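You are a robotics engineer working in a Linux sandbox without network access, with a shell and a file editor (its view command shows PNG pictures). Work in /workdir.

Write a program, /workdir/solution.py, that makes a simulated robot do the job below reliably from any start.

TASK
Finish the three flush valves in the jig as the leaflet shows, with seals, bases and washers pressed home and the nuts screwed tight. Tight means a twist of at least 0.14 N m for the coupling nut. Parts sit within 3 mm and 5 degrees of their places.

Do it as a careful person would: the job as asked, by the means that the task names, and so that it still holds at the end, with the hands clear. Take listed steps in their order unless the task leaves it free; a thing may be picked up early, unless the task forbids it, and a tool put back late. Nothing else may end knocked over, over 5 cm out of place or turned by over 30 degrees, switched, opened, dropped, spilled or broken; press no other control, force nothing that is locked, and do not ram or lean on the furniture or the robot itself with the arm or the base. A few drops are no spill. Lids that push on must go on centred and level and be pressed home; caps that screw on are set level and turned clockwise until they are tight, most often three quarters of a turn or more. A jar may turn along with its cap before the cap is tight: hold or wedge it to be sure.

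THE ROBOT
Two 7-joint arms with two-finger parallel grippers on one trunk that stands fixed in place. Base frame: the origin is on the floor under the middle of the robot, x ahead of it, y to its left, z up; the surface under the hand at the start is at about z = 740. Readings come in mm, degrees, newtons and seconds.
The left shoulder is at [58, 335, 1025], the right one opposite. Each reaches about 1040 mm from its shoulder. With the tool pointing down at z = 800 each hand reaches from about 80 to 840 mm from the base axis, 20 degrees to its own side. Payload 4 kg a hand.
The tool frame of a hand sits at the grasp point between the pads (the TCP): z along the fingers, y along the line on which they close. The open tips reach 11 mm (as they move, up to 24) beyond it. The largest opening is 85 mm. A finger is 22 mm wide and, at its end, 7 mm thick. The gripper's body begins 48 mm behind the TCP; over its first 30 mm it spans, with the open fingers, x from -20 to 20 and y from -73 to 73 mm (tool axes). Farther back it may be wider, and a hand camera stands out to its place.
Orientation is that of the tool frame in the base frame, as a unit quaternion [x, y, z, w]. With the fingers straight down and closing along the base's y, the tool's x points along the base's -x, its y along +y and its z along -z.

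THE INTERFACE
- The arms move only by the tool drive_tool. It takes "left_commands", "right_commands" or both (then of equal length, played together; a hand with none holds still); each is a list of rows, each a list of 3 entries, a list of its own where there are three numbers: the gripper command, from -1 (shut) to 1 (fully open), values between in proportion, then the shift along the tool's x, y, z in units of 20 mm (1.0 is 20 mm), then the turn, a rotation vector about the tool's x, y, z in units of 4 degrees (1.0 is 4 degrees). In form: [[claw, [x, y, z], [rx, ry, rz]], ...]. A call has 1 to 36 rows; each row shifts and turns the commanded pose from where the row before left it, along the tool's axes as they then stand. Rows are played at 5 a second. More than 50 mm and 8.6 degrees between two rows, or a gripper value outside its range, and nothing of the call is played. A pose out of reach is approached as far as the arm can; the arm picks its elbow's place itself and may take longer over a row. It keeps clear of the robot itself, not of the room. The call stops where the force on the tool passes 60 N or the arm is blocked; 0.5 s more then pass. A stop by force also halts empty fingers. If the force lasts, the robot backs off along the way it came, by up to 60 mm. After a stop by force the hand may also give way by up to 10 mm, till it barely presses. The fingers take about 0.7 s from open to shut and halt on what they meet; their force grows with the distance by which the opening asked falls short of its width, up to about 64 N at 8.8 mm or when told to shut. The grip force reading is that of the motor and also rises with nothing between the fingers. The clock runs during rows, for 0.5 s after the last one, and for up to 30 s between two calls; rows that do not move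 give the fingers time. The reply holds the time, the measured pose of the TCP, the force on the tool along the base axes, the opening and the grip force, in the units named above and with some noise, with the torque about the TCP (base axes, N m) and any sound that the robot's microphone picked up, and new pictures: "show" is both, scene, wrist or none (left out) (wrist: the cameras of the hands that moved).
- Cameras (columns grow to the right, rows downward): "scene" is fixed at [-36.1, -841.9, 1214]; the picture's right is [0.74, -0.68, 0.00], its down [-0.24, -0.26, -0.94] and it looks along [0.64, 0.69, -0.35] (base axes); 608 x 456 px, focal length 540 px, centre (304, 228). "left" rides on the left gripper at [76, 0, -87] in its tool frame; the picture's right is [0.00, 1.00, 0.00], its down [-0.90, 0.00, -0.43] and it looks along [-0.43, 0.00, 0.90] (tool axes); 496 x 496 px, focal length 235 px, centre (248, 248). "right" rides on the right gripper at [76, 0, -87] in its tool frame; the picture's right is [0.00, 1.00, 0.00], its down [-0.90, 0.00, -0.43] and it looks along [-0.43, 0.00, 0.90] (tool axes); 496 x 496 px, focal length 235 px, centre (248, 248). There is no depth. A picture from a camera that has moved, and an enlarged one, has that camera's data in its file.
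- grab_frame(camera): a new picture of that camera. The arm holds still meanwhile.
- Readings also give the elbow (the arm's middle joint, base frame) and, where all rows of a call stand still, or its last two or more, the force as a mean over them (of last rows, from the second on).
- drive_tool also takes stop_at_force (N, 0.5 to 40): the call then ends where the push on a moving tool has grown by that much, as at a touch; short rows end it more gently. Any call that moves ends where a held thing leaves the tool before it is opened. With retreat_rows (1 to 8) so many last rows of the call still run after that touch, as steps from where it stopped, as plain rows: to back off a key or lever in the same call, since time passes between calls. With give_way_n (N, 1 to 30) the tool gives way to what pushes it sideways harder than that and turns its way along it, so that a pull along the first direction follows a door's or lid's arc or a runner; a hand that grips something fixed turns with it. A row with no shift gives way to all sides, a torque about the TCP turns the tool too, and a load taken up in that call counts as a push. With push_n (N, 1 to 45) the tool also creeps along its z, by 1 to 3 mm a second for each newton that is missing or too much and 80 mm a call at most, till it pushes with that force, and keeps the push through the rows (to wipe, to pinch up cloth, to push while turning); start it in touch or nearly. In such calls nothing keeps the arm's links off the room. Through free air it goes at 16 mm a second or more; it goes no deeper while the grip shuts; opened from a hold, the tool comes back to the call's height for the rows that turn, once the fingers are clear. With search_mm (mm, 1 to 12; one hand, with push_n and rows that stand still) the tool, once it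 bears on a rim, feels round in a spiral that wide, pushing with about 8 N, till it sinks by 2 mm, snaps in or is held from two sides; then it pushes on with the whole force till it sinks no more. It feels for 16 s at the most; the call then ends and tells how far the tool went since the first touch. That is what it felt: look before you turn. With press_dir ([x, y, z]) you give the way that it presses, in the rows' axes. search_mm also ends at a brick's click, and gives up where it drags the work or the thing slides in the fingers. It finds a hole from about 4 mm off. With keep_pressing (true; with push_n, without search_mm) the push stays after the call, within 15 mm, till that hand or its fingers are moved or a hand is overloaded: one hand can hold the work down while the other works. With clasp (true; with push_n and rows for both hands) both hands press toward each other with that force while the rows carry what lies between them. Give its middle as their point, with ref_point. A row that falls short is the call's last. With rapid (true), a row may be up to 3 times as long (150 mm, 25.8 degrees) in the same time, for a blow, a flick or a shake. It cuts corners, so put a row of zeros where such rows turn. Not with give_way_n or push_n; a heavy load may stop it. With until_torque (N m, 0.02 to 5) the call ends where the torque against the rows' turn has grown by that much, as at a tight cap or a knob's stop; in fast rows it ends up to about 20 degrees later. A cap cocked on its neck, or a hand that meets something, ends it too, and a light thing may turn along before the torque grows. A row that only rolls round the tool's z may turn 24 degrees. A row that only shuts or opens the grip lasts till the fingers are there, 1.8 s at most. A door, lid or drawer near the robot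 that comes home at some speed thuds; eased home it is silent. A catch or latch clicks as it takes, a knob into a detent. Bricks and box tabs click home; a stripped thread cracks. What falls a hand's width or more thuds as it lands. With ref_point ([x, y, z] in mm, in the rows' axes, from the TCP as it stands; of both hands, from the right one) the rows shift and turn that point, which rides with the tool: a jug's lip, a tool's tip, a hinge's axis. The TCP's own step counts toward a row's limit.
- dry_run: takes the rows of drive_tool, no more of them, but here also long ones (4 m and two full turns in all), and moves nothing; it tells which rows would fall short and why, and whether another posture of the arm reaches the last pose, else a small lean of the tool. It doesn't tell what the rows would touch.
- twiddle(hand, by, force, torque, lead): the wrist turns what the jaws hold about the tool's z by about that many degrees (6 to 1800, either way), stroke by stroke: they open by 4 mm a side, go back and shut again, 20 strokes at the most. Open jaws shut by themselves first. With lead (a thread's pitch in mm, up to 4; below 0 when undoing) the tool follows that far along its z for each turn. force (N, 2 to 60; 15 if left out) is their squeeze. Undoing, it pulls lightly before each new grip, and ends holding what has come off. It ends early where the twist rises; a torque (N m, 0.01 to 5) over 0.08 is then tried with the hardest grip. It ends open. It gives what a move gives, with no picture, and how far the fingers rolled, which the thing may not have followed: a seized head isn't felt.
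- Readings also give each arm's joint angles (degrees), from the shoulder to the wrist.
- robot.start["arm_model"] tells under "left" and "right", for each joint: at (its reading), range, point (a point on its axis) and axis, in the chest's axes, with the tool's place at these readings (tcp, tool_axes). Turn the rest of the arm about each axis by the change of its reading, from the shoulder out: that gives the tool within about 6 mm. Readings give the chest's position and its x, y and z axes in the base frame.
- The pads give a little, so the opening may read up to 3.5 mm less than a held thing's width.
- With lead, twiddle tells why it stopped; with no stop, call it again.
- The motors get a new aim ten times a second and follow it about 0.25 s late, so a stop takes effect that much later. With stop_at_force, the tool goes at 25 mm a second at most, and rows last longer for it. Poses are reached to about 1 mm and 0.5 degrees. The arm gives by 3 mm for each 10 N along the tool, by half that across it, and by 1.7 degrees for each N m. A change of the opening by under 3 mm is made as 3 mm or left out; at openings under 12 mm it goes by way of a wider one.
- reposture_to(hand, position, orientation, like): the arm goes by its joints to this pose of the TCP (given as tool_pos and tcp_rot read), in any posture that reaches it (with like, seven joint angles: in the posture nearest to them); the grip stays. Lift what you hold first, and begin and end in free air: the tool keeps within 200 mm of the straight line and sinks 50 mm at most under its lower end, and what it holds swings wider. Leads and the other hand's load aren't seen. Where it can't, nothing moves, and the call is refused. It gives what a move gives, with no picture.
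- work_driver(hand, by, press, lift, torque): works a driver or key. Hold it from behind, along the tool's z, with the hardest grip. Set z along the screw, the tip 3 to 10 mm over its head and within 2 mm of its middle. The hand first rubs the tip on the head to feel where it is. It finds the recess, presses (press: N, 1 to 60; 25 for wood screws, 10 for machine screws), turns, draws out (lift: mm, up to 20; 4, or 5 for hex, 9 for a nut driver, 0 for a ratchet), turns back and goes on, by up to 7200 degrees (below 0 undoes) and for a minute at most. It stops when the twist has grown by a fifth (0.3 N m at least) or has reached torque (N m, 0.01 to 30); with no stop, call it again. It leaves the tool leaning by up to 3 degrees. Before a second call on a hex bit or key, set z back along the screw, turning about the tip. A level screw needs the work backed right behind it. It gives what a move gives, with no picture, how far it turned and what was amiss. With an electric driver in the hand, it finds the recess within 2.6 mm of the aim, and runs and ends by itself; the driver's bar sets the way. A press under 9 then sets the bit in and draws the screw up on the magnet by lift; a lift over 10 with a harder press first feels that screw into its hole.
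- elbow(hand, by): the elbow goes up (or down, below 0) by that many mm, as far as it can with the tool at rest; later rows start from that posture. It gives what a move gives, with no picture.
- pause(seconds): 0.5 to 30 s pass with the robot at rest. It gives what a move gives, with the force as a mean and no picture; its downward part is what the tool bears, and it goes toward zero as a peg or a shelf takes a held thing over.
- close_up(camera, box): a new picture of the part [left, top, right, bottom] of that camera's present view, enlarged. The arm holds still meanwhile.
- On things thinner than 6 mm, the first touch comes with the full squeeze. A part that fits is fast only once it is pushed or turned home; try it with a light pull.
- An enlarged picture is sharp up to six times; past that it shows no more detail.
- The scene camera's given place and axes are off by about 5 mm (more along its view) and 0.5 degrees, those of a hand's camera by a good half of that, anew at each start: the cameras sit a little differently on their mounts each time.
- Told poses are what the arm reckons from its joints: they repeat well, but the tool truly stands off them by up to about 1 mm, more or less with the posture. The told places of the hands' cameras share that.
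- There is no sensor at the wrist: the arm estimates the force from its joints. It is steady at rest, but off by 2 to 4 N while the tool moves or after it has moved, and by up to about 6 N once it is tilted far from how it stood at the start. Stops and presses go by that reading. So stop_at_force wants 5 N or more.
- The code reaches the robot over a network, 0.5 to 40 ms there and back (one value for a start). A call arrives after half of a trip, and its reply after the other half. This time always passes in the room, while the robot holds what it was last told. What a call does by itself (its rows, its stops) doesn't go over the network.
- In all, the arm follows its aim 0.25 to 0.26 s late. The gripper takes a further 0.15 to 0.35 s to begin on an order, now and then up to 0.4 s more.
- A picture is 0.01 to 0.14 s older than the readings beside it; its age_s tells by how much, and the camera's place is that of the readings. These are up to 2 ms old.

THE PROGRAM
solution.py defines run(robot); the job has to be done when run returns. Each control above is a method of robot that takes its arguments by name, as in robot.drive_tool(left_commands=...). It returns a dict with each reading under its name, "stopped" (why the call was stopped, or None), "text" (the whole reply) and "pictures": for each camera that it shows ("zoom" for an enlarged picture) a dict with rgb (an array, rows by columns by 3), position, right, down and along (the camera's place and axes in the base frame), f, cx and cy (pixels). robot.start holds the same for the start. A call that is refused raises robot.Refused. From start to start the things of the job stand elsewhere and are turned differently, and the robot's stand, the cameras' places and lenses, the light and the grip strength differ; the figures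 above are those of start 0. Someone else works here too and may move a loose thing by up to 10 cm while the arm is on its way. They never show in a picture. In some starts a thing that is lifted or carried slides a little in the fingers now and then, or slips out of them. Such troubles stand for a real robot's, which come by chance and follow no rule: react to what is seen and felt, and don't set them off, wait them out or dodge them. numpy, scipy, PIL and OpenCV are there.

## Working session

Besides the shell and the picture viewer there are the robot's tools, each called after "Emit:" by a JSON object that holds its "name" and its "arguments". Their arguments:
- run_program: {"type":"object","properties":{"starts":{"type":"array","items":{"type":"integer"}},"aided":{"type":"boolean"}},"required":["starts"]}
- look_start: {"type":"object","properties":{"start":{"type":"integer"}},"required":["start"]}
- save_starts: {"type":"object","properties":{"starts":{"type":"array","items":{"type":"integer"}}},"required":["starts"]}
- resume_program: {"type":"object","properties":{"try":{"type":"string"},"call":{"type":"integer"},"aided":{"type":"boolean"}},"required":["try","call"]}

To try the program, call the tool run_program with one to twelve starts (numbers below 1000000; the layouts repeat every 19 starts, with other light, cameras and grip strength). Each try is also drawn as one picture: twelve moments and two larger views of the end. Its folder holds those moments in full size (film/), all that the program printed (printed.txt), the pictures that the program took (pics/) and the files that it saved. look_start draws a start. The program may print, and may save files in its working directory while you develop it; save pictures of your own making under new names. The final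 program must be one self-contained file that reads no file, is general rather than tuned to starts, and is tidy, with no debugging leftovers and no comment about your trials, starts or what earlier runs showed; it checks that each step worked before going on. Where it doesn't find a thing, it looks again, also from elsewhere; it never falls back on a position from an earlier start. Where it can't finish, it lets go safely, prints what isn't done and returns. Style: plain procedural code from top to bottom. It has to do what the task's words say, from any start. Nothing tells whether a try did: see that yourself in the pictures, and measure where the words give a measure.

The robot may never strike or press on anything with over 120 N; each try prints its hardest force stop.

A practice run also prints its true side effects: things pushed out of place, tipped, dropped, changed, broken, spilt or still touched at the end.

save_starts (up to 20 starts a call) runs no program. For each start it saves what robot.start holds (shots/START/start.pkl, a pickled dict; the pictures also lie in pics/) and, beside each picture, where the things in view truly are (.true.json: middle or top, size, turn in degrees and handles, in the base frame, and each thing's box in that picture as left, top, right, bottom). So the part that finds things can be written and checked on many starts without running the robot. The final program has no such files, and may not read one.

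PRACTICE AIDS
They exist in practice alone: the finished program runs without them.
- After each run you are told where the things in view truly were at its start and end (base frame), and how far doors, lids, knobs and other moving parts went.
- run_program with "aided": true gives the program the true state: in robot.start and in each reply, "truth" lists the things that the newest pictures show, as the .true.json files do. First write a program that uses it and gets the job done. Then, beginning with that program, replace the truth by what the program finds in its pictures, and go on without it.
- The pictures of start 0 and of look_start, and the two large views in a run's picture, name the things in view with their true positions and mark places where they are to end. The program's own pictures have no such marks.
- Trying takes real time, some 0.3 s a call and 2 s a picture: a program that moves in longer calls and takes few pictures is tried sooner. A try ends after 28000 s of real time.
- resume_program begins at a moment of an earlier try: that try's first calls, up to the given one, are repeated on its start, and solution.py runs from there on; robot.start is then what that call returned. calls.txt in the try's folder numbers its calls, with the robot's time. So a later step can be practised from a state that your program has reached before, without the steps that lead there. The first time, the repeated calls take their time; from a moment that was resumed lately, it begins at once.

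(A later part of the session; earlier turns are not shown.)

```bash
cd /workdir && cat src/f_steps.py
```

```text
# ---------------------------------------------------------------- picking up and putting back

def holding(hand):
    """Whether the fingers still stand as wide as their load. The soft washer leaves more doubt."""
    held = job.held[hand]
    return bool(held) and not held.lost and abs(width(hand) - held.spec.size) < (7 if held.kind == "washer" else 4.5)


def check_hold(hand):
    if not holding(hand):
        raise Trouble(f"the {job.held[hand].kind} is no longer in the {hand} hand")


def held_place(hand):
    """The held part's kind, centre and axis in the room."""
    held, (pos, rot) = job.held[hand], pose(hand)
    return held.kind, pos + rot @ held.centre, rot @ held.axis


def put_pose(hand, rot, centre, axis):
    """The pose near the given tool axes that puts the held part at a centre and along an axis."""
    held = job.held[hand]
    rot = swing(rot @ held.axis, axis) @ rot
    return centre - rot @ held.centre, rot


def measure_hold(hand, covers=()):
    """Looks how the part sits in the fingers, first as if it had not turned in them and then ever wider."""
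    check_hold(hand)
    held, (pos, rot) = job.held[hand], pose(hand)
    kind, centre, axis = held_place(hand)
    spec = PART[kind]
    view = zoom(hand, centre + spec.at * axis, spec.frame + 4)
    shape, heights = ("hanging valve", (0, 100)) if kind == "valve" else (kind, (-1000, 1000))
    squash = max(1 - width(hand) / 63.8, 0) if kind == "washer" else 0
    best = centre, axis, 0.0
    for slack, lean, tip in (((7, 1, 10), 0.3 if kind == "washer" else 2, 0), ((9, 1, 12), 2, 12), ((14, 1, 30), 3, 26)):
        if best[2] < spec.sure + (0.25 if tip < 20 else 0.05):
            fit = fit_part(view, shape, centre, axis, slack, lean, covers, heights, rot, tip, squash)
            best = fit if fit[2] > best[2] + 0.06 else best
    if best[2] < spec.sure:
        held.lost = kind == "washer" and width(hand) < 61
        raise Trouble(f"the {kind} cannot be made out in the {hand} hand")
    held.centre, held.axis = rot.T @ (best[0] - pos), rot.T @ best[1]


def has_fallen(part):
    return part.kind in FALLEN and angle(part.axis, UP) > 45


def spec_of(part):
    """The part's figures for the way in which it lies."""
    if not has_fallen(part):
        return PART[part.kind]
    way = min(FALLEN[part.kind], key=lambda way: abs(way["tip"] - angle(part.axis, UP)))
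    return SimpleNamespace(**{**vars(PART[part.kind]), **way})


def grasp_pose(part, rot):
    spec = spec_of(part)
    return part.centre + spec.at * part.axis - rot @ spec.pads, rot


def lies_flat(part):
    """Whether a thin part has come off its place on the board and lies on something else."""
    spec = PART[part.kind]
    return spec.thin and (part.centre[2] < TABLE + spec.laid - 3.5 or angle(part.axis, UP) > 6)


def pick_pose(part, rot):
    """The pose in which to take a loose part. Where it lies flat, the finger tips only just pass its underside."""
    pos, _ = grasp_pose(part, rot)
    corner = pos + rot @ [-11, 0, tip_reach(PART[part.kind].size)]
    depth = 0.8 + min(0.2 * angle(part.axis, UP), 4)
    return pos + lies_flat(part) * (part.centre[2] - depth - corner[2]) * UP, rot


def plan_setting_down(hand, part, rot):
    """Where a fallen part, taken with these tool axes, is best set down: (merit, the part as it then lies, tool axes).

    It is stood upright if the hand can turn so far, or else laid on its side so that the next grip can stand it up."""
    spec, side, inside = spec_of(part), FALLEN[part.kind][0], rot.T @ part.axis
    others = [one.centre for one in job.loose if one is not part]
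    spots = [spot for spot, _ in job.picks if spot[2] < TABLE + 2 and all(np.linalg.norm(spot - one) > 95 for one in others)]
    plans, groups = [], []
    for tip, laid in ((0, 0), (side["tip"], side["laid"]), (-side["tip"], side["laid"])):
        lean = wrap(np.degrees(np.arctan2(inside[0], -inside[2])) - tip)
        for spot, heading in [(spot, heading) for spot in spots[-6:] for heading in range(-160, 200, 20) if abs(lean) < 75]:
            down = aim(heading, lean)
            axis = down @ inside
            goal = SimpleNamespace(kind=part.kind, centre=spot + laid * UP - spec.at / 2 * axis * [1, 1, 0], axis=axis)
            pos = goal.centre + spec.at * axis - down @ spec.pads
            plans.append((-30 * bool(tip) - 0.15 * abs(lean), goal, down))
            groups.append([(pos, down), (pos + 110 * UP, down), grasp_pose(goal, aim(bearing(-axis), 60) if tip else aim(20, 28))])
    merits = rate_all(hand, groups, hand_balls(spec.open), ("table", part.name)) if groups else []
    return max([(merit + plan[0], *plan[1:]) for merit, plan in zip(merits, plans)], key=lambda plan: plan[0], default=(-200,))


def plan_tumble(hand, part):
    """The best tool axes for taking a fallen part, and their merit. Notes in the part where it is to be set down."""
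    on_side = spec_of(part).tip < 180
    plans = [(-200, np.eye(3), None)]
    for lean in range(-40, 80, 10):
        for headings in ([bearing(part.axis)], [bearing(-part.axis)]) if on_side else [range(-160, 200, 20)]:
            poses = [grasp_pose(part, aim(heading, lean)) for heading in headings]
            groups = [[(pos + up * UP, rot) for up in (0, 40, 80, 120)] for pos, rot in poses]
            merits = rate_all(hand, groups, hand_balls(spec_of(part).open), ("table", part.name)) - 0.15 * abs(lean)
            if merits.max() > -90:
                rot = poses[merits.argmax()][1]
                merit, *goal = plan_setting_down(hand, part, rot)
                plans += [(merits.max() + merit, rot, goal)] * bool(merit > -100)
    merit, rot, part.goal = max(plans, key=lambda plan: plan[0])
    return max(merit - 30, -89) if part.goal else merit, rot


def plan_grasp(hand, part, leans):
    """The best tool axes for taking a part, and their merit. leans maps each lean to its own merit."""
    if has_fallen(part):
        return plan_tumble(hand, part)
    headings = {bearing(part.axis): 0} if part.kind == "valve" else {h: -0.03 * abs(wrap(h - 20)) for h in range(-170, 190, 10)}
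    if lies_flat(part):
        leans = {lean: merit - 0.6 * lean for lean, merit in leans.items()}
        headings = {h: merit - 200 * abs(level(h + 90) @ part.axis) for h, merit in headings.items()}
    elif part.kind == "washer":
        headings = {wrap(bearing(job.rails[:, 0]) + side + off): -0.2 * abs(off) for side in (0, 180) for off in (0, -8, 8, -16, 16)}
    for centre, tried in job.picks:
        if np.linalg.norm(centre - part.centre) < 20:
            headings = {h: merit - 5 * max(1 - abs(wrap(h - tried)) / 30, 0) for h, merit in headings.items()}
    options = [(heading, lean) for heading in headings for lean in leans]
    poses = [pick_pose(part, aim(*option)) for option in options]
    balls = hand_balls(PART[part.kind].open)
    merits = rate_all(hand, [[(pos + up * UP, rot) for up in (0, 40, 80, 120)] for pos, rot in poses], balls, ("table", part.name))
    merits += [headings[heading] + leans[lean] for heading, lean in options]
    return merits.max(), poses[merits.argmax()][1]


def choose_part(hand, kind, leans, near):
    """The loose part of a kind that is best to take, and the tool axes for it."""
    for look in range(3):
        plans = [(*plan_grasp(hand, part, leans), part) for part in job.loose if part.kind == kind]
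        plans = [plan for plan in plans if plan[0] > -90]
        if plans:
            _, rot, part = max(plans, key=lambda plan: plan[0] - 0.15 * np.linalg.norm(plan[2].centre - near))
            return part, rot
        if look < 2:
            take_stock(survey())
    raise Trouble(f"no {kind} can be found within reach")


def look_closely(hand, part):
    """Measures a loose part from just above it. Returns by how much it is turned from what was thought."""
    spec = spec_of(part)
    rest()
    view = zoom(hand, part.centre + spec.at / 2 * part.axis, spec.frame + 8)
    guesses = [(part.centre, part.axis)]
    if part.kind == "nut" and "nut" in job.dropped:
        guesses.append((part.centre + np.max(PROFILE["nut"], 0)[1] * part.axis, -part.axis))
    fits = [(*fit_part(view, part.kind, *guess, (7, 7, 1), 2 if spec.tip % 180 else 0.2), guess[1]) for guess in guesses]
    centre, axis, share, thought = max(fits, key=lambda fit: fit[2])
    spin = turn(UP, wrap(bearing(axis) - bearing(thought))) if spec.tip % 180 else np.eye(3)
    axis = spin @ thought
    if spec.thin and share < 0.85:
        fit = fit_part(view, part.kind, np.r_[part.centre[:2], TABLE + 10], UP, (9, 9, 12), 4)
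        centre, axis, share = fit if fit[2] > share + 0.08 else (centre, axis, share)
    if share < spec.sure:
        raise Trouble(f"the {part.kind} is not where it was seen")
    part.centre, part.axis = np.r_[centre[:2], TABLE] if spec.thin and centre[2] < TABLE + 3 else centre, axis
    return spin


def look_and_aim(hand, kind, leans, near):
    """Finds a part, and looks at it afresh from above and from close by. Returns it and the tool axes for taking it."""
    part, rot = choose_part(hand, kind, leans, near)
    heading, lean = (20, 25) if has_fallen(part) else (bearing(np.cross(UP, rot[:, 1])), np.degrees(np.arcsin(rot[2, 0])))
    middle = part.centre - 30 * part.axis * (kind == "valve")
    travel(hand, *viewpoint(hand, middle, (330, 280, 380), around(heading, 60, 20), around(lean + 5, 20, 10), [part.name]))
    rest()
    take_stock([snap(hand)], part.centre)
    part, rot = choose_part(hand, kind, leans, part.centre)
    hover = (80 if kind == "valve" else 45) * UP
    travel(hand, pick_pose(part, rot)[0] + hover, rot, spec_of(part).open)
    thought = part.axis
    rot = look_closely(hand, part) @ rot
    if lies_flat(part) or angle(part.axis, thought) > 90:
        merit, rot = plan_grasp(hand, part, leans)
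        if merit < -90:
            raise Trouble(f"the {kind} cannot be taken as it lies")
        travel(hand, pick_pose(part, rot)[0] + hover, rot)
        rot = look_closely(hand, part) @ rot
    settle(hand, pick_pose(part, rot)[0] + 0.7 * hover, rot)
    return part, rot


def pick_up(hand, part, rot):
    """Takes the part under the open hand and lifts it."""
    spec, pos = spec_of(part), pick_pose(part, rot)[0]
    job.picks.append((part.centre, bearing(np.cross(UP, rot[:, 1]))))
    if not slide(hand, pos, rot, 5, stop_at_force=9):
        settle(hand, pos, rot)
    elif np.linalg.norm(pose(hand)[0] - pos) > 3:
        shift(hand, 60 * UP)
        raise Trouble(f"the fingers met something on their way to the {part.kind}")
    grip(hand, spec.shut)
    pos, rot = pose(hand)
    job.held[hand] = SimpleNamespace(kind=part.kind, spec=spec, centre=rot.T @ (part.centre - pos), axis=rot.T @ part.axis,
                                     origin=part, rot=rot, fallen=has_fallen(part), lost=False, failures=0)
    job.loose = [one for one in job.loose if one is not part]
    note_solids()
    check_hold(hand)
    slide(hand, pos + 16 * UP, step=6)
    slide(hand, pos + 110 * UP, step=15 if part.kind == "washer" else 25)
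    check_hold(hand)


def fetch(hand, kind, leans, near):
    """Finds a part and picks it up. One that has fallen over is stood up first."""
    for _ in range(5):
        pick_up(hand, *look_and_aim(hand, kind, leans, near))
        held = job.held[hand]
        if not held.fallen:
            return
        held.origin, held.rot = held.origin.goal
        put_back(hand)
    raise Trouble(f"the {kind} cannot be stood up")


def put_back(hand):
    """Sets the held part down where it was taken, or a washer on the nearest free rails."""
    held = job.held[hand]
    part, rot = held.origin, held.rot
    if held.kind == "washer":
        free = [spot for spot in job.spots if all(np.linalg.norm(spot - one.centre) > 60 for one in job.loose)]
        part.centre, part.axis = min(free, key=lambda spot: np.linalg.norm(spot - part.centre)), UP
        rot = plan_grasp(hand, part, {25: 0})[1]
    pos, rot = put_pose(hand, rot, part.centre, part.axis)
    travel(hand, pos + 110 * UP, rot)
    settle(hand, pos + 25 * UP, rot)
    slide(hand, pos, rot, 4, stop_at_force=6)
    let_go(hand)
    job.loose.append(part)
    note_solids()
    shift(hand, 90 * UP)


def let_go(hand):
    grip(hand, job.held[hand].spec.open)
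    job.held[hand] = None


# ---------------------------------------------------------------- the valves

def face_loop(hand, stack):
    """Brings a camera to the front of the valve's loop."""
    loop = stack.cup[hand] + 25 * UP + 25 * level(job.front)
    headings = around(job.front + 180, 30, 7.5)
    travel(hand, *viewpoint(hand, loop, (230, 270, 190), headings, (55, 50, 45, 60, 40), ["jig", "cups", stack.name]))
    rest()


def measure_loop(hand, stack, toward):
    """By how many degrees the valve's loop is turned away from the jig's front."""
    foot = stack.centre - 145 * stack.axis
    view = zoom(hand, foot + 15 * level(job.front + toward), 62)
    frame = np.column_stack([view.axes[:, 0], np.cross(UP, view.axes[:, 0]), UP])
    centre, axis, _ = fit_part(view, "valve", stack.centre, stack.axis, (4, 0.5, 1), 0.1, heights=(-160, -105), frame=frame)
    out, merit = fit_loop(view, centre, axis, level(job.front + toward), 45)
    if merit < 0.2:
        raise Trouble(f"the loop of the {stack.name} cannot be made out")
    return wrap(bearing(out) - job.front)


def seat_valve(stack):
    """Takes a valve with the left hand and lowers it into its cup, the loop through the slot."""
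    hand, cup = "left", stack.cup["left"]
    if not job.held[hand]:
        fetch(hand, "valve", {-11.5: 0, -8: -3}, cup)
    upright = [put_pose(hand, aim(job.front + side, 75), cup, UP) for side in (80, 85, 90)]
    merits = rate_all(hand, [[(pos + z * UP, rot) for z in (VALVE_HEIGHT, 365)] for pos, rot in upright], hand_balls(85), gap=8)
    pos, rot = upright[np.argmax(merits - [0, 1, 2])]
    travel(hand, pos + 375 * UP, rot)
    rest(1)
    measure_hold(hand)
    settle(hand, *put_pose(hand, rot, cup + 360 * UP, UP))
    pos, rot = put_pose(hand, rot, cup + (CUP_FOOT + 182) * UP, UP)
    if not slide(hand, pos, rot, 6, stop_at_force=10):
        # Should the stem rest beside the hole in the cup's floor, a stir lets it drop through.
        drive(hand, [(pos + 3.5 * level(way), rot) for way in range(0, 400, 36)] + [(pos, rot)])
        for _ in range(2):
            if held_place(hand)[1][2] > TABLE + VALVE_HEIGHT + 8:
                slide(hand, *put_pose(hand, rot, cup + (VALVE_HEIGHT - 14) * UP, UP), 6, stop_at_force=10)
    if holding(hand) and held_place(hand)[1][2] > TABLE + VALVE_HEIGHT + 35:
        shift(hand, (TABLE + 375 - held_place(hand)[1][2]) * UP)
        raise Trouble("the valve does not go down into its cup")
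    grip(hand, PART["valve"].open)
    home = cup + VALVE_HEIGHT * UP
    centre, _, share = fit_part(zoom(hand, home + 40 * UP, 75), "valve", home, UP, (4, 4, 4), 1.5, heights=(0, 100))
    if share < PART["valve"].sure or np.linalg.norm(centre - home) > 5:
< truncated lines 300-473 >
...st = {"seal": (9, 5, 33), "base": (22, 5, 45), "washer": (52, 14, 0)}[kind]
    free = lower(stack, kind, stack.rot, start, touch)
    stack.snapped = press(hand, stack.axis, free, most * holding(hand))
    let_go(hand)


def fit_push(stack, kind):
    """Puts a seal, base or washer on the valve and sees to it that it is pressed home."""
    if kind not in stack.parts:
        stack.snapped = False
        if job.held["right"] or stack.offered != kind:
            set_on(stack, kind)
        stack.parts.append(kind)
        note_solids()
    above = look_at_top(stack, kind)
    if above is None and not stack.snapped:
        stack.parts.remove(kind)
        stack.offered = None
        raise Trouble(f"the {kind} is not on the {stack.name}")
    if heard("pop") or not stack.snapped or (above or 0) > 4:
        stack.snapped = press_with_tips(stack, kind, max(above or 0, 0))
        if not stack.snapped or (look_at_top(stack, kind) or 0) > 4:
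            raise Trouble(f"the {kind} did not snap home on the {stack.name}")


def hold_body(stack):
    """Takes the left valve round its body, from the free side."""
    hand = "left"
    pos = stack.centre + stack.cup[hand] - stack.cup["right"] + 22 * stack.axis
    rots = [swing(UP, stack.axis) @ aim(job.front + side, lean) for lean in (85, 80, 90) for side in (90, 80, 100)]
    groups = [[(pos - back * rot[:, 2], rot) for back in (95, 45, 0)] for rot in rots]
    merits = rate_all(hand, groups, hand_balls(85), [stack.name], 8) - 0.1 * np.arange(len(groups))
    if merits.max() < -90:
        raise Trouble(f"the {stack.name} is out of the left hand's reach")
    away, near, at = groups[merits.argmax()]
    travel(hand, *away, 85)
    glide(hand, *near, 15)
    job.hold = 85, [near, away]
    slide(hand, *at, 6, stop_at_force=9)
    if abs(grip(hand, PART["valve"].shut) - PART["valve"].size) > 3:
        raise Trouble(f"the fingers missed the {stack.name}")
    return 0


def hold_loop(stack):
    """Takes the valve's loop between the left fingers. Returns by how much that turns the loop."""
    hand = "left"
    foot = stack.cup[hand] + 25 * UP + (stack.axis * [1, 1, 0]) * (25 - SEAT_HEIGHT)
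    options = [(off, lean) for off in (0, 8, 16, 24, 32) for lean in (57, 53, 61, 49)]
    groups = []
    for off, lean in options:
        rot, out = aim(job.front + 180 + off, lean), level(job.front + off)
        pos = foot + 26 * out - rot[:, 2] * tip_reach(4)
        groups.append([(pos + 25 * out - 45 * rot[:, 2], rot), (pos + 25 * out, rot), (pos, rot)])
    merits = rate_all(hand, groups, hand_balls(50), [stack.name], 4) - [0.6 * off + 0.3 * abs(lean - 57) for off, lean in options]
    if merits.max() < -90:
        raise Trouble(f"the loop of the {stack.name} is out of reach")
    (off, _), (away, near, at) = options[merits.argmax()], groups[merits.argmax()]
    travel(hand, *away, 45 + off / 2)
    glide(hand, *near, 12)
    job.hold = 45, [near, away]
    slide(hand, *at, 6, stop_at_force=9)
    if not 2.5 < grip(hand, 0) < 8:
        raise Trouble(f"the fingers missed the loop of the {stack.name}")
    # Fingers that turn the loop push the valve's foot away; this draws it back.
    shift(hand, LOOP[1][0] * (1 - np.cos(np.radians(off))) * level(job.front + off), 4)
    return off


def release_valve():
    if job.hold:
        grip("left", job.hold[0])
        for pos, rot in job.hold[1]:
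            slide("left", pos, rot, 12)
        job.hold = None


def twist(hand, centre):
    """The torque on the hand about the vertical through a point, in N m."""
    return job.now[hand + "_torque"][2] + np.cross((pose(hand)[0] - centre) / 1000, force(hand))[2]


def lean_to(stack):
    """The right hand's lean from the valve's axis."""
    return angle(pose("right")[1][:, 2], -stack.axis)


def nut_pose(stack, heading, lean, height=0.0):
    """The pose in which the right hand grips the valve's nut, when that is so high over its home."""
    _, centre, axis = placed(stack, "nut")
    return grasp_pose(SimpleNamespace(kind="nut", centre=centre + height * axis, axis=axis), swing(UP, axis) @ aim(heading, lean))


def stroke(stack, heading, lean, height, sink=0.0, step=8, **options):
    """Turns the right hand about the nut to a heading. It ends at the given height or, with sink, that much lower than it is."""
    start = attitude("right")[0]
    offset = job.aim["right"][0] - nut_pose(stack, start, lean, height)[0]
    count = max(1, int(np.ceil(abs(heading - start) / step)))
    poses = []
    for t in np.arange(1, count + 1) / count:
        pos, rot = nut_pose(stack, start + t * (heading - start), lean, height - sink)
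        poses.append((pos + offset * [1 - t, 1 - t, 1 if sink else 1 - t], rot))
    return drive("right", poses, **options)


def stroke_headings(stack, lean):
    """The widest run of headings through which the right hand can turn the nut: (first, last)."""
    headings = np.arange(-60, 130, 5)
    merits = rate("right", [nut_pose(stack, heading, lean, 5) for heading in headings], hand_balls(68), [stack.name], 8)
    runs = [(5 * (j - i) + 4 * merits[i:j + 1].min() - 0.05 * abs(headings[i] + headings[j] - 50), headings[j], headings[i])
            for i in range(len(headings)) for j in range(i + 4, min(i + 21, len(headings)))]
    return max(runs)[1:]


def screw_nut(stack, lean, height):
    """Turns the gripped nut clockwise, stroke by stroke, until it is tight twice running.

    The hand bears down on the nut and grips it lightly until it bites, since a pull or a wrench would draw the base out of its catch."""
    hand, size = "right", PART["nut"].size
    first, last = stroke_headings(stack, lean)
    turned, firm = 0.0, 0
    while turned < 1700:
        start, centre = attitude(hand)[0], placed(stack, "nut")[1]
        end = start - 25 if firm else min(last, start - 5)
        if stroke(stack, end, lean, height, sink=3.5, step=6, until_torque=0.7):
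            revolve(hand, centre, stack.axis, -4, step=2)
        swept, loaded = max(start - attitude(hand)[0], 5), twist(hand, centre)
        grip(hand, 68)
        turned, height = turned + swept, max(height - NUT_PITCH * swept / 360, 0)
        firm = firm + 1 if loaded - twist(hand, centre) > 0.19 and height < 1.5 else 0
        note("stroke", turned, loaded - twist(hand, centre), height, pose(hand)[0], width("left"))
        if heard("pop"):
            stack.snapped = False
            raise Trouble(f"the base has come loose on the {stack.name}")
        if firm == 2:
            stack.snapped = True
            return
        stroke(stack, min(first, last + 40) if firm else first, lean, height)
        if abs(grip(hand, size - 4 if height and not firm else 0) - size) > 3:
            raise Trouble(f"the nut on the {stack.name} is not between the fingers")
    raise Trouble(f"the nut on the {stack.name} does not get tight")


def look_at_nut(stack):
    """Measures the nut on the valve with the right camera. Returns how high it sits over its home."""
    spec = PART["nut"]
    _, home, axis = placed(stack, "nut")
    rest()
    view = zoom("right", home + 15 * axis, spec.frame + 4)
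    fits = [fit_part(view, "nut", home + 2 * axis, axis, (aside, aside, 4), 0.3) for aside in (4, 12)]
    centre, _, share = max(fits, key=lambda fit: fit[2])
    stack.unseen = stack.unseen + 1 if share < spec.sure else 0
    if stack.unseen:
        raise Trouble(f"the nut is not seen on the {stack.name}")
    height = (centre - home) @ axis
    note_top(stack, centre, spec.home + height)
    return height


def reach_nut(stack):
    """Brings the open right hand round the nut on the valve, unless it is there. Returns its lean and the nut's height.

    A base that has come loose is pressed home again by way of the nut."""
    hand, lean = "right", lean_to(stack)
    there = np.linalg.norm(pose(hand)[0] - nut_pose(stack, *attitude(hand))[0]) < 12
    if not there:
        leans = cup_leans(stack, "nut")
        lean = max(leans, key=leans.get)
        travel(hand, *nut_pose(stack, sum(stroke_headings(stack, lean)) / 2, lean, 50), PART["nut"].open)
    height = look_at_nut(stack)
    if heard("pop") or not stack.snapped:
        shift(hand, 35 * there * UP, 10)
        stack.snapped, there = press_with_tips(stack, "nut", height), False
        height = look_at_nut(stack)
    if not there:
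        glide(hand, *nut_pose(stack, attitude(hand)[0], lean, np.clip(height, 0, NUT_TRAVEL)), 8)
    return lean, height


def straighten(stack):
    """Turns and shifts the finished valve by its nut until it stands upright with its loop to the front."""
    hand, spec = "right", PART["nut"]
    face_loop("left", stack)
    for tries in range(5):
        lean, height = reach_nut(stack)
        if abs(height) > 3.5 or not stack.snapped:
            raise Trouble(f"the nut is not seen screwed down on the {stack.name}")
        off = stack.turned = measure_loop("left", stack, stack.turned)
        centre = placed(stack, "nut")[1]
        miss = (stack.cup[hand] - centre) * [1, 1, 0]
        note("straighten", miss, off)
        if np.linalg.norm(miss) < 1.4 + 0.3 * tries and abs(off) < 2 + 0.4 * tries:
            shift(hand, 60 * UP)
            return
        heading = (sum(stroke_headings(stack, lean)) + off) / 2
        stroke(stack, heading, lean, 0)
        settle(hand, *nut_pose(stack, heading, lean))
        grip(hand, spec.size - 3)
        note_top(stack, centre + miss, spec.home)
        stroke(stack, heading - off, lean, 0, step=4)
        settle(hand, *nut_pose(stack, heading - off, lean))
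        grip(hand, spec.open)
        stack.turned = 0
    raise Trouble(f"the {stack.name} does not stand straight")


def fit_nut(stack):
    """Fetches a nut and screws it on while the left hand keeps the valve from turning."""
    hand = "right"
    if stack.unseen > 1:
        stack.parts.remove("nut")
        stack.unseen = 0
    if "nut" not in stack.parts and not job.held[hand]:
        park("left")
        fetch(hand, "nut", cup_leans(stack, "nut"), job.stacks[1].cup[hand] + 100 * level(job.front))
    park(hand)
    stack.turned = hold_body(stack) if stack is job.stacks[-1] else hold_loop(stack)
    if "nut" not in stack.parts:
        lower(stack, "nut", line_up(stack, "nut", around(45, 60, 10)), 16, 8.5)
        lean, height = lean_to(stack), NUT_TRAVEL
        job.held[hand] = None
        stack.parts.append("nut")
        note_solids()
    else:
        lean, height = reach_nut(stack)
        grip(hand, PART["nut"].size - 4)
    screw_nut(stack, lean, np.clip(height, 0, NUT_TRAVEL))
    grip(hand, PART["nut"].open)
    release_valve()


# ---------------------------------------------------------------- the job

def recover():
    """Frees both hands after a step went wrong and looks for what they lost. A part that keeps failing is put back, to be taken afresh."""
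    lost = False
    for hand in HANDS[::-1]:
        job.aim[hand], held = pose(hand), job.held[hand]
        if hand == "left":
            release_valve()
        if held and not holding(hand):
            lost = True
            job.dropped.add(held.kind)
            let_go(hand)
            shift(hand, 40 * UP)
        elif held:
            held.failures += 1
            if held.fallen or held.failures % 3 == 0:
                put_back(hand)
        elif width(hand) > job.opening[hand] + 1.5:
            grip(hand, min(width(hand) + 20, 85))
    if lost:
        take_stock(survey())


def prepare(robot):
    """Reads the arms and the cameras. Returns the views that the hands have at the start."""
    job.robot, job.now, job.sounds = robot, robot.start, ""
    job.arm, job.aim = {hand: read_arm(hand) for hand in HANDS}, {hand: pose(hand) for hand in HANDS}
    job.opening, job.held = {hand: width(hand) for hand in HANDS}, {hand: None for hand in HANDS}
    job.mount, job.table_colour, job.loose, job.picks, job.hold = {}, {}, [], [], None
    job.surveys, job.failed, job.dropped = 0, False, set()
    job.stacks = [SimpleNamespace(name=f"{side} valve", parts=[], offered=None, unseen=0) for side in ("right", "middle", "left")]
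    job.solids = {"unknown": [box(TABLE * UP, np.eye(3), (200, -800, 0), (1200, 800, 160)),
                              box(TABLE * UP, np.eye(3), (720, -800, 0), (1200, 800, 280))]}
    views = []
    for hand in HANDS:
        if not calibrate(hand, robot.start["pictures"][hand]):
            calibrate(hand, robot.grab_frame(camera=hand)["pictures"][hand])
        views.append(view_of(hand, robot.start["pictures"][hand]))
        job.table_colour[hand] = table_colour(views[-1])
    return views


def explore(views):
    """Finds the table, the jig, the leaflet and all the parts."""
    views += survey()
    find_table(views)
    find_jig(views)
    find_leaflet(views)
    take_stock(views)
    find_rails()
    if len(job.loose) < 15 and job.tries < 2:
        raise Trouble("not all the parts are in sight")


def measure_cups(hand):
    """Lets a hand see the cups from close by, for each arm reckons places a little differently."""
    park(other(hand))
    middle, heading = job.stacks[1].cup[hand], 20 if hand == "right" else -20
    travel(hand, *viewpoint(hand, middle + CUP_TOP * UP, (190, 230), around(heading, 30, 15), (25, 35), ["jig", "cups"]))
    rest()
    cups, _ = fit_jig([snap(hand)], middle, turn(UP, job.front + 180), 0.6)
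    for stack, cup in zip(job.stacks, cups):
        stack.cup[hand] = cup


def withdraw():
    """Puts down what the hands hold and takes them clear of the work."""
    for hand in HANDS[::-1]:
        if job.held[hand]:
            put_back(hand)
        park(hand)


def attempt(step, *arguments):
    """Tries a step until it works. Returns whether it did."""
    for job.tries in range(8):
        try:
            if job.tries or job.failed:
                recover()
            step(*arguments)
            return True
        except (Trouble, ValueError, job.robot.Refused) as why:
            print(f"Trouble: {why}")
    job.failed = True
    return False


def run(robot):
    views = prepare(robot)
    steps = [("finding the jig and the parts", explore, views)]
    steps += [(f"measuring the cups with the {hand} hand", measure_cups, hand) for hand in HANDS[::-1]]
    steps += [(f"setting the {stack.name} in its cup", fit_valve, stack) for stack in job.stacks]
    steps += [("taking the left hand aside", park, "left")]
    for kind in ("seal", "base", "washer"):
        steps += [(f"pressing the {kind} onto the {stack.name}", fit_push, stack, kind) for stack in job.stacks[::-1]]
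    for stack in job.stacks:
        steps += [(f"screwing the nut onto the {stack.name}", fit_nut, stack), (f"setting the {stack.name} straight", straighten, stack)]
    while steps and attempt(*steps[0][1:]):
        del steps[0]
    if not attempt(withdraw):
        steps.append(("taking the hands clear",))
    print("Not done: " + "; ".join(step[0] for step in steps) + "." if steps else "All three valves are finished.")
```

```bash
cd /workdir && sed -n 298,476p src/f_steps.py
```

```text
    centre, _, share = fit_part(zoom(hand, home + 40 * UP, 75), "valve", home, UP, (4, 4, 4), 1.5, heights=(0, 100))
    if share < PART["valve"].sure or np.linalg.norm(centre - home) > 5:
        grip(hand, PART["valve"].shut)
        shift(hand, (TABLE + 375 - held_place(hand)[1][2]) * UP, 10)
        raise Trouble(f"the {stack.name} is not seated in its cup")
    job.held[hand] = None
    stack.parts.append("valve")
    note_solids()


def turn_valve(stack):
    """Turns the valve, which stands between the open left fingers, till its loop points to the front."""
    hand, cup = "left", stack.cup["left"]
    face_loop("right", stack)
    off = measure_loop("right", stack, 20)
    for _ in range(4):
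        if abs(off) < 2:
            return
        sweep = np.clip(off, -35, 35)
        revolve(hand, cup, UP, wrap(job.front + 90 + max(sweep, 0) - attitude(hand)[0]))
        grip(hand, 64)
        revolve(hand, cup, UP, -sweep)
        grip(hand, 85)
        off = measure_loop("right", stack, off - sweep)
    raise Trouble(f"the loop of the {stack.name} does not turn to the front")


def fit_valve(stack):
    if "valve" not in stack.parts:
        seat_valve(stack)
    turn_valve(stack)
    shift("left", -60 * pose("left")[1][:, 2] + 15 * UP)


# ---------------------------------------------------------------- seals, bases, washers and nuts

def cup_leans(stack, kind):
    """The merit of each lean of the right hand for work on this valve."""
    spec, leans = PART[kind], {}
    point = stack.cup["right"] + (VALVE_HEIGHT + spec.home + spec.at) * UP
    for lean in (25, 30, 35, 40, 20, 15, 10):
        poses = [(point + (60 if kind != "nut" else 10) * UP - aim(h, lean) @ spec.pads, aim(h, lean)) for h in range(-30, 110, 10)]
        merits = np.sort([min(posture("right", *p)[0] - 20, 0) for p in poses])[-8 if kind == "nut" else -3]
        if merits > -14:
            leans[lean] = merits - 0.4 * abs(lean - 25)
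    return leans


def measure_stack(stack, view, covers=(), hidden=()):
    """Updates how the valve stands from the picture of its top part. Parts named in hidden do not count as being on it."""
    parts = [one for one in stack.parts if one not in hidden]
    kind = "base" if "base" in parts else "valve"
    low, top = (25, 83) if kind == "base" else (40, 59)
    for slack, height in ((8, 55), (4, 55), (2, top)):
        above = [placed(stack, one) for one in parts[parts.index(kind) + 1:]]
        centre, axis, share = fit_part(view, *placed(stack, kind), (slack, slack, 1), 0.7, [*covers, *above], (low, 100))
        if share < 0.35 or (height == top and share < PART[kind].sure):
            raise Trouble(f"the top of the {stack.name} cannot be made out")
        note_top(stack, centre + height * axis, PART[kind].home + height)


def note_top(stack, point, height):
    """Updates how the valve stands from a point on its axis, so high over its middle."""
    stack.axis = unit(point - stack.cup["right"] - SEAT_HEIGHT * UP)
    stack.centre = point - height * stack.axis
    note_solids()


def line_up(stack, kind, headings):
    """Measures the held part and the valve with one camera, and brings the part over the valve. Returns the tool axes."""
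    hand, above = "right", {"seal": 28, "base": 50, "washer": 72, "nut": 36}[kind]
    back = 70 if kind == "base" else 60

    def stations(heading):
        _, centre, axis = placed(stack, kind)
        lean = angle(job.held[hand].axis, [0, 0, -1])
        pos, rot = put_pose(hand, aim(heading, lean), centre, axis)
        return (pos + above * axis - back * level(heading), rot), (pos + above * axis, rot), (pos, rot)

    groups = [stations(heading) for heading in headings]
    merits = rate_all(hand, groups, outline_balls(hand), [stack.name]) - 0.05 * abs(np.array(headings) - headings[0])
    if merits.max() < -90:
        raise Trouble(f"the {kind} cannot be brought to the {stack.name} as it is held")
    heading = headings[merits.argmax()]
    travel(hand, *stations(heading)[0])
    rest()
    measure_hold(hand)
    if kind == "washer" and job.held[hand].centre[2] > tip_reach(width(hand)) + 1:
        put_back(hand)
        raise Trouble("the washer sat too near the finger tips to go on level")
    top = stack.centre + (115 if "base" in stack.parts else 65) * stack.axis
    measure_stack(stack, zoom(hand, top, 52), [held_place(hand)])
    glide(hand, *stations(heading)[1])
    return stations(heading)[2][1]


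def lower(stack, kind, rot, start, touch):
    """Lowers the held part from start until it bears no higher than touch over its home. Returns the force when free."""
    hand = "right"
    _, centre, axis = placed(stack, kind)
    settle(hand, *put_pose(hand, rot, centre + start * axis, axis))
    rest()
    check_hold(hand)
    free, heights, job.sounds = force(hand)[2], [1000], ""
    while len(heights) < 3 or heights[-2] - heights[-1] > 2:
        slide(hand, *put_pose(hand, rot, centre - 6 * axis, axis), 3, stop_at_force=7)
        heights.append((held_place(hand)[1] - centre) @ axis)
        if heights[-1] <= touch or not holding(hand):
            return free
    slide(hand, *put_pose(hand, rot, centre + (start + 10) * axis, axis), 8)
    raise Trouble(f"the {kind} does not go onto the {stack.name}")


def press(hand, axis, free, most):
    """Pushes down harder and harder until something snaps in, then takes the load off. Returns whether it snapped."""
    snapped = heard("snap")
    for newtons in (15, 21, 27, 33, 39, 45):
        if not snapped and newtons <= most:
            job.aim[hand] = pose(hand)
            drive(hand, [job.aim[hand]] * 6, push_n=newtons, press_dir=(-job.aim[hand][1].T @ axis).tolist())
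            snapped = heard("snap")
    for _ in range(5):
        job.aim[hand], excess = pose(hand), force(hand)[2] - free
        if excess > 2.5:
            shift(hand, axis * excess / 2)
    return snapped


def press_with_tips(stack, kind, above):
    """Presses a part that lies loose on the valve, so far above its place, home with the two finger tips."""
    hand = "right"
    opening, height = {"seal": (24, 3), "base": (34, 83), "washer": (50, 6), "nut": (42, 20)}[kind]
    _, centre, axis = placed(stack, kind)
    rot = pose(hand)[1]
    there = centre + height * axis - rot @ [-10, 0, tip_reach(opening)]
    glide(hand, there + (above + 18) * axis, rot, 10)
    grip(hand, opening)
    settle(hand, there + (above + 9) * axis, rot)
    free = force(hand)[2]
    slide(hand, there - 7 * axis, rot, 3, stop_at_force=8)
    snapped = press(hand, axis, free, 45)
    shift(hand, 6 * axis)
    grip(hand, PART[kind].open)
    return snapped


def look_at_top(stack, kind):
    """Looks down on the valve's top part. Returns how high it lies over its home, or None where it is not to be seen."""
    hand, spec = "right", PART[kind]
    _, home, axis = placed(stack, kind)
    station = home + (spec.at + (75 if kind == "washer" else 45)) * axis - stack.rot @ spec.pads
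    if np.linalg.norm((pose(hand)[0] - station)[:2]) < 25:
        glide(hand, station, stack.rot)
    else:
        travel(hand, station, stack.rot, spec.open)
    rest()
    view = zoom(hand, home + spec.at * axis, spec.frame + 5)
    covers = [placed(stack, "base")] if kind == "washer" else [placed(stack, "valve")] if kind == "seal" else []
    centre, _, share = fit_part(view, kind, home, axis, (4, 4, 4), 1.5, covers)
    if share < spec.sure + 0.2:
        measure_stack(stack, view, hidden=[kind])
        _, home, axis = placed(stack, kind)
        span, frame = 24 if kind == "washer" else 6, np.column_stack([np.cross(stack.rot[:, 1], axis), stack.rot[:, 1], axis])
        centre, _, share = fit_part(view, kind, home + (span - 2) * axis, axis, (3, 3, span), 5, covers, frame=frame, tip=28)
    above = (centre - home) @ axis
    return above if share > spec.sure and np.linalg.norm(centre - home - above * axis) < 6 else None


def set_on(stack, kind):
    """Fetches a seal, base or washer and sets it on the valve. Seal and base are pressed while they are held."""
    hand = "right"
    if not job.held[hand]:
        fetch(hand, kind, cup_leans(stack, kind), stack.centre)
    stack.rot = line_up(stack, kind, around(25, 60, 10))
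    stack.offered = kind
    start, touch, most = {"seal": (9, 5, 33), "base": (22, 5, 45), "washer": (52, 14, 0)}[kind]
    free = lower(stack, kind, stack.rot, start, touch)
    stack.snapped = press(hand, stack.axis, free, most * holding(hand))
    let_go(hand)
```

```bash
cd /workdir && cat src/e_find.py
```

```text
# ---------------------------------------------------------------- finding things

def table_colour(view):
    """The blue and the brightness that the table has for this camera."""
    rgb = cv2.blur(view.rgb, (5, 5))[:280].reshape(-1, 3)
    blue = np.log((rgb[:, 2] + 8) / (rgb[:, 0] + 8))
    table = blue > np.percentile(blue, 90) - 0.2
    return np.median(blue[table]), np.median(rgb[table].mean(1))


def colour_map(view, colour):
    """How surely each pixel has the colour, from 0 to 1."""
    red, green, blue = np.log(cv2.GaussianBlur(view.rgb, (0, 0), 0.7) + 8).transpose(2, 0, 1)
    table_blue, table_light = job.table_colour[view.hand]
    blueness, light = (blue - red - table_blue) / 0.43 + 1, view.rgb.mean(2) / table_light
    ramps = {"table": [4 * blueness - 1.8, 5 * light - 1.5], "orange": [6 * (red - green) - 1.8],
             "white": [2.2 - 3.5 * abs(blueness), 2.5 * light - 2], "black": [4 - 5 * light, 2.5 - 2.5 * blueness]}
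    return np.clip(ramps[colour], 0, 1).prod(0).astype(np.float32)


def corners(solid):
    middle, rot, half = solid
    if len(half) == 3:
        return middle + ((grid((1, 1), (1, 1), (1, 1)) * half) @ rot.T)
    return middle + np.vstack([arc([0, 0, z], half[0], count=16)[0] for z in (-half[1], half[1])]) @ rot.T


def open_map(view, names):
    """Where neither the hand nor any of the named things blocks the view: 1 there and 0 elsewhere."""
    free = np.zeros(view.rgb.shape[:2], np.float32)
    free[2:-2, 2:-2] = 1
    if "walls" in names:
        pixels = np.dstack(np.meshgrid(*[np.arange(n) + 0.5 for n in free.shape[::-1]]))
        rays = np.dstack([(pixels - view.centre) / view.f, free * 0 + 1]) @ view.axes.T
        ground = view.eye[:2] + rays[..., :2] * (TABLE - view.eye[2]) / np.minimum(rays[..., 2:], -1e-3)
        free *= ((ground > job.table[0] - 25) & (ground < job.table[1])).all(2)
    pos, rot = view.tool
    for ball in hand_balls(view.opening):
        middle = pos + rot @ ball[:3]
        ring = arc(np.zeros(3), ball[3] + 3, count=12)[0] @ axes_about(middle - view.eye).T
        if ball[2] > -90:
            cv2.fillConvexPoly(free, np.clip(project(view, middle + ring), -9000, 9000).astype(np.int32), 0)
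    for solid in [solid for name in names if name != "walls" for solid in job.solids.get(name, ())]:
        points = corners(solid)
        points = points[(points - view.eye) @ view.axes[:, 2] > 20]
        if len(points) > 2:
            cv2.fillConvexPoly(free, cv2.convexHull(project(view, points).astype(np.int32)), 0)
    return free


def search(views, sign, places, rots, blocked, count, apart):
    """The best places for a thing that has a colour at some points and another at others.

    Returns up to count of (score, place, rotation), no two of them nearer than apart."""
    colour, inside, outside = sign
    maps = [np.dstack([free * colour_map(view, colour), free]) for view in views for free in [open_map(view, blocked)]]

    def share(points, unseen):
        sums = sum(sample(image, np.clip(project(view, points), -9, 9000)) for view, image in zip(views, maps))
        return ((sums[..., 0] + 0.05 * unseen) / (sums[..., 1] + 0.05)).mean(1)

    found = []
    for rot in rots:
        rough = share(places[:, None] + inside[::len(inside) // 7] @ rot.T, 0.3)
        likely = places[np.argsort(-rough)[:max(400, len(places) // 8)]]
        scores = share(likely[:, None] + inside @ rot.T, 0.3) - 0.8 * share(likely[:, None] + outside @ rot.T, 0.4)
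        found += [(scores[i], likely[i], rot) for i in np.argsort(-scores)[:200]]
    chosen = []
    for one in sorted(found, key=lambda one: -one[0]):
        if len(chosen) < count and all(np.linalg.norm(one[1] - place) > apart for _, place, _ in chosen):
            chosen.append(one)
    return chosen


def table_places(step, height):
    low, high = job.table
    return grid(*[((high[i] - low[i]) / 2, step) for i in (0, 1)], (0, 1)) + np.r_[(low + high) / 2, TABLE + height]


def find_table(views):
    """The table's extent, and the walls that stand along its far and left edges."""
    places = grid((600, 10), (1000, 10), (0, 1)) + [750, 0, TABLE]
    seen = np.max([sample(open_map(v, ()) * colour_map(v, "table"), np.clip(project(v, places), -9, 9000)) for v in views], 0)
    blue = places[seen > 0.6]
    if len(blue) < 3000:
        raise Trouble("the table is not in sight")
    spans = [[value for value, count in zip(*np.unique(blue[:, i], return_counts=True)) if count > 22] for i in (0, 1)]
    job.table = np.array([min(span) for span in spans]) - 5, np.array([max(span) for span in spans]) + 5
    far, left = job.table[1]
    job.solids["walls"] = [box(np.zeros(3), np.eye(3), (far, -2000, 0), (3000, 2000, 3000)),
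                           box(np.zeros(3), np.eye(3), (-1000, left, 0), (3000, 2000, 3000))]


def fit_flat(views, edges, place, rot, reaches, slack=0):
    """Refines the place and the turn of something that stands on the table, given its edges."""
    def moved(x, points):
        return place + np.r_[x[:2], 0] + points @ (turn(UP, x[2]) @ rot).T

    pairs = []
    for view in views:
        seen = sample(open_map(view, ()), np.clip(project(view, moved(np.zeros(3), edges[0])), -9, 9000)) > 0.9
        pairs += [(view, (edges[0][seen], edges[1][seen]))] * int(seen.sum() > 10)
    if not pairs:
        return place, rot, 0.0
    view, (points, tangents) = max(pairs, key=lambda pair: len(pair[1][0]))
    shifts, yaws = grid((slack, 1), (slack, 1), (0, 1)), grid((slack / 4, 0.75))[:, 0]
    merits = np.array([edge_merits(view, moved([0, 0, yaw], points), tangents @ rot.T, shifts) for yaw in yaws])
    i, j = np.unravel_index(merits.argmax(), merits.shape)
    x, share = fit_edges(*zip(*pairs), moved, np.array([15, 15, 5.0]), reaches, np.r_[shifts[j, :2], yaws[i]])
    return place + np.r_[x[:2], 0], turn(UP, x[2]) @ rot, share


def fit_jig(views, place, rot, sure):
    """The cups' places as these views show them, and the jig's axes."""
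    middles = [np.array([0, k * CUP_PITCH, 0]) for k in (-1, 0, 1)]
    edges = [arc(m + CUP_TOP * UP, CUP_RADIUS, -130, 135, 40) for m in middles]
    edges += [arc(m + (CUP_FOOT + 1) * UP, CUP_HOLE, -120, 130, 24) for m in middles]
    edges += [line((44, y, CUP_TOP + 1), (54.2, y, CUP_TOP + 1), 5) for y in (-133.4, 133.4)]
    edges += [line((54.2, -133, CUP_TOP + 1), (54.2, 133, CUP_TOP + 1), 24), line((-60, -130, 8), (-60, 130, 8), 24)]
    place, rot, share = fit_flat(views, joined(edges), place, rot, (3, 2, 1.5), 14)
    note("jigfit", place, bearing(rot[:, 0]), share)
    if share < sure:
        raise Trouble("the jig cannot be made out")
    return [place + rot @ m for m in middles], rot


def find_jig(views):
    inside = np.vstack([arc([0, k * CUP_PITCH, z], r, -115, 130, 8)[0] for k in (-1, 0, 1) for r, z in ((40, CUP_TOP), (34, 125))])
    outside = np.vstack([line((x, -130, z), (x, 130, z), 16)[0] for x, z in ((50, CUP_TOP), (-55, 10), (-60, CUP_TOP), (70, CUP_TOP))])
    (_, place, rot), = search(views, ("black", inside, outside), table_places(8, 0),
                              [turn(UP, yaw) for yaw in (0, -6, 6, -12, 12)], ("walls",), 1, 0)
    cups, rot = fit_jig(views, place, rot, 0.35)
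    job.front = bearing(-rot[:, 0])
    for stack, cup in zip(job.stacks, cups):
        stack.cup, stack.centre, stack.axis = {hand: cup for hand in HANDS}, cup + VALVE_HEIGHT * UP, UP
    job.solids["jig"] = [box(cups[1], rot, (-61, -158, 0), (75, 158, 11)), box(cups[1], rot, (43, -135, 0), (56, 135, CUP_TOP))]
    job.solids["cups"] = [rod(cup + CUP_FOOT * UP, cup + CUP_TOP * UP, CUP_RADIUS) for cup in cups]


def find_leaflet(views):
    """The leaflet stands on a foot and leans back by 30 degrees."""
    sheet = turn([0, 1, 0], 30)
    inside = np.vstack([line((0, -200, z), (0, 200, z), 12)[0] for z in (10, 50, 140, 270)]) @ sheet.T
    outside = np.vstack([line((0, -210, -15), (0, 210, -15), 24)[0]] + [line((0, y, 0), (0, y, 150), 8)[0] for y in (-225, 225)])
    (score, place, rot), = search(views, ("white", inside, outside @ sheet.T), table_places(12, 5),
                                  [turn(UP, yaw) for yaw in range(-30, 31, 5)], ("walls", "jig", "cups"), 1, 0)
    points, tangents = joined([line((0, -210, 0), (0, 210, 0), 40)] + [line((0, y, 0), (0, y, 297), 24) for y in (-210, 210)])
    place, rot, share = fit_flat(views, (points @ sheet.T, tangents @ sheet.T), place, rot, (8, 6, 4, 2))
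    if score < 0.25 or share < 0.3:
        raise Trouble("the leaflet is not in sight")
    job.solids["leaflet"] = [box(place, rot @ sheet, (-2, -213, 0), (30, 213, 302)), box(place, rot, (0, -213, -5), (185, 213, 10))]


def candidates(views, kind, places, count, blocked, tip=0):
    """Where parts of a kind seem to lie, tipped over by so much: (score, centre, axis), best first."""
    colour, *sides = LOOKS[kind]
    rot = turn([0, 1, 0], tip)
    inside, outside = (np.vstack([arc([0, 0, h], r, 7 * h, 7 * h + 360, 11)[0] for r, h in rings]) @ rot.T for rings in sides)
    if tip % 180:
        outside = np.array([(h * rot[0, 2] + x, side * r, h * rot[2, 2]) for r, h in sides[1] for side in (-1, 1) for x in (-6, 6)])
    turns = [turn(UP, yaw) for yaw in range(0, 360 if tip % 180 else 1, 9)]
    found = search(views, (colour, inside, outside), places, turns, blocked, count, 50)
    return [(score, place, spin @ rot[:, 2]) for score, place, spin in found]


def fit_loop(view, centre, axis, toward, span):
    """The direction in which a valve's loop stands off its stem, looked for within span of toward."""
    def outline(degrees):
        out = unit(turn(axis, degrees) @ (toward - axis * (toward @ axis)))
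        bars = [line(*[centre + r * out + h * axis for r, h in ends], 14) for ends in zip(LOOP, LOOP[1:])]
        return out, joined(bars)[0]

    light, free = cv2.GaussianBlur(view.rgb.mean(2), (0, 0), 1.0), open_map(view, ())
    rings = arc(np.zeros(3), 1, count=8)[0][:4] @ view.axes.T
    guesses = []
    for degrees in grid((span, 1.0))[:, 0]:
        out, points = outline(degrees)
        on, *beside = (sample(light, project(view, points[:, None] + side * 4.0 * rings)) for side in (0, 1, -1))
        ridge = np.clip(np.minimum(on - beside[0], on - beside[1]).max(1) / (on[:, 0] + 10), 0, 0.25)
        guesses.append((4 * np.mean(ridge * sample(free, project(view, points))), out))
    best = max(merit for merit, _ in guesses)
    return unit(sum(out for merit, out in guesses if merit >= 0.9 * best)), best


# ---------------------------------------------------------------- keeping track of the parts

def note_solids():
    """Enters the loose parts and the valves in the jig as things to keep clear of."""
    job.solids = {name: solids for name, solids in job.solids.items() if name in ("walls", "jig", "cups", "leaflet", "rails")}
    for number, part in enumerate(job.loose):
        part.name = f"{part.kind} {number}"
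        job.solids[part.name] = part_solids(part.kind, part.centre, part.axis)
    for stack in job.stacks:
        job.solids[stack.name] = [solid for kind in stack.parts for solid in part_solids(*placed(stack, kind))]


def placed(stack, kind):
    return kind, stack.centre + PART[kind].home * stack.axis, stack.axis


def missing(kind):
    """How many parts of a kind are neither in the jig nor in a hand."""
    return 3 - sum(kind in stack.parts for stack in job.stacks) - sum(bool(held) and held.kind == kind for held in job.held.values())


def in_sight(view, part, blocked):
    points = part_balls(part.kind, part.centre, part.axis)[:, :3]
    return sample(open_map(view, blocked), np.clip(project(view, points), -9, 9000)).mean()


def sightings(views, kind, near, blocked):
    """The loose parts of a kind that these views show, the surest first.

    Thin parts may have come off their board, and a part that was dropped may lie in any way."""
    spec, seen = PART[kind], []
    fallen = [(way["tip"], way["laid"]) for way in FALLEN.get(kind, ()) if kind in job.dropped]
    for tip, laid in [(spec.tip, spec.laid)] + [(0, 0)] * spec.thin + fallen:
        places = table_places(8 if tip % 180 else 4, laid)
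        places = places if near is None else places[np.linalg.norm(places - near, axis=1) < 260]
        for score, centre, axis in candidates(views, kind, places, 5, blocked, tip):
            part = SimpleNamespace(kind=kind, centre=centre, axis=axis)
            view = max(views, key=lambda v: in_sight(v, part, blocked) - np.linalg.norm(v.eye - centre) / 1500)
            if score > 0.45 and in_sight(view, part, blocked) > 0.6:
                part.centre, tilted, share = fit_part(view, kind, centre, axis, (6, 6, 0.1), 3 if tip % 180 else 0.1, tries=2)
                part.axis = turn(UP, bearing(tilted) - bearing(axis)) @ axis
                seen += [(score + share + 0.1 * (laid == spec.laid), part)] * (share > spec.sure + 0.12)
    return [part for _, part in sorted(seen, key=lambda pair: -pair[0])]


def take_stock(views, near=None):
    """Brings the list of loose parts up to date with these views, all over the table or round one place."""
    fixed = ["walls", "jig", "cups", "leaflet"] + [stack.name for stack in job.stacks]
    for kind in ("valve", "base", "nut", "seal", "washer"):
        blocked = fixed + [part.name for part in job.loose if part.kind != kind and part.kind in ("valve", "base") and kind != "valve"]
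        unseen = [part for part in job.loose if part.kind == kind and (
            max(in_sight(view, part, blocked) for view in views) < 0.95 or near is not None and np.linalg.norm(part.centre - near) > 240)]
        found = []
        for part in sightings(views, kind, near, blocked) + unseen if missing(kind) else ():
            if all(np.linalg.norm(part.centre - one.centre) > 45 for one in found):
                found.append(part)
        job.loose = [part for part in job.loose if part.kind != kind] + found[:missing(kind)]
        note_solids()


def find_rails():
    """The washers lie in a row, each on two rails that run along the row."""
    spots = job.spots = np.array([part.centre for part in job.loose if part.kind == "washer"])
    job.rails = turn(UP, bearing(np.linalg.svd(spots - spots.mean(0))[2][0]) if len(spots) > 1 else 90)
    job.solids["rails"] = [box(spot, job.rails, (-42, -19, -10), (42, 19, 0)) for spot in spots]


def viewpoint(hand, point, distances, headings, leans, skip=()):
    """The best pose from which the hand's camera has a free sight of a point. The first of each choice is preferred."""
    sight = CAMERA_AXES @ unit([0, -0.15, 1])
    options = [(d, h, lean) for d in distances for h in headings for lean in leans]
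    poses = [(point - aim(h, lean) @ (CAMERA_PLACE + d * sight), aim(h, lean)) for d, h, lean in options]
    merits = rate(hand, poses, outline_balls(hand), gap=30)
    merits -= abs(np.array(options) - options[0]) @ [0.03, 0.08, 0.15]
    rays = np.array([point - np.linspace(45, d, 16)[:, None] * (aim(h, lean) @ sight) for d, h, lean in options])
    for name, solids in {**job.solids, "arm": arm_solids(other(hand))}.items():
        for solid in () if name in skip else solids:
            merits -= np.clip(15 - distance(solid, rays.reshape(-1, 3)).reshape(len(rays), -1).min(1), 0, 30)
    if merits.max() < -95:
        raise Trouble(f"the {hand} hand finds no place to look from")
    return poses[merits.argmax()]


def around(middle, reach, step):
    """Values about a middle one. The first is the middle itself at a step's first try, and another one at each further try."""
    values = sorted(middle + grid((reach, step))[:, 0], key=lambda value: abs(value - middle))
    return np.roll(values, -3 * job.tries)


def park(hand):
    side = 1 if hand == "left" else -1
    if np.linalg.norm(pose(hand)[0] - [430, 440 * side, 1100]) > 5:
        travel(hand, np.array([430, 440 * side, 1100]), aim(0, 18))


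def survey():
    """Pictures of the whole table from both hands, taken from other places each time."""
    aside, views = np.array([30, -70, -15]) * (0, 1, -1)[job.surveys % 3], []
    job.surveys += 1
    for hand, pos, rot in (("left", (430, 440, 1100), aim(0, 18)), ("right", (430, -440, 1100), aim(0, 18)),
                           ("left", (590, 130, 1140), aim(-20, 25)), ("right", (660, -200, 1140), aim(15, 25))):
        if not job.held[hand]:
            travel(hand, pos + aside, rot)
            rest()
            views.append(snap(hand))
            if pos[1] == 130:
                park(hand)
    return views
```

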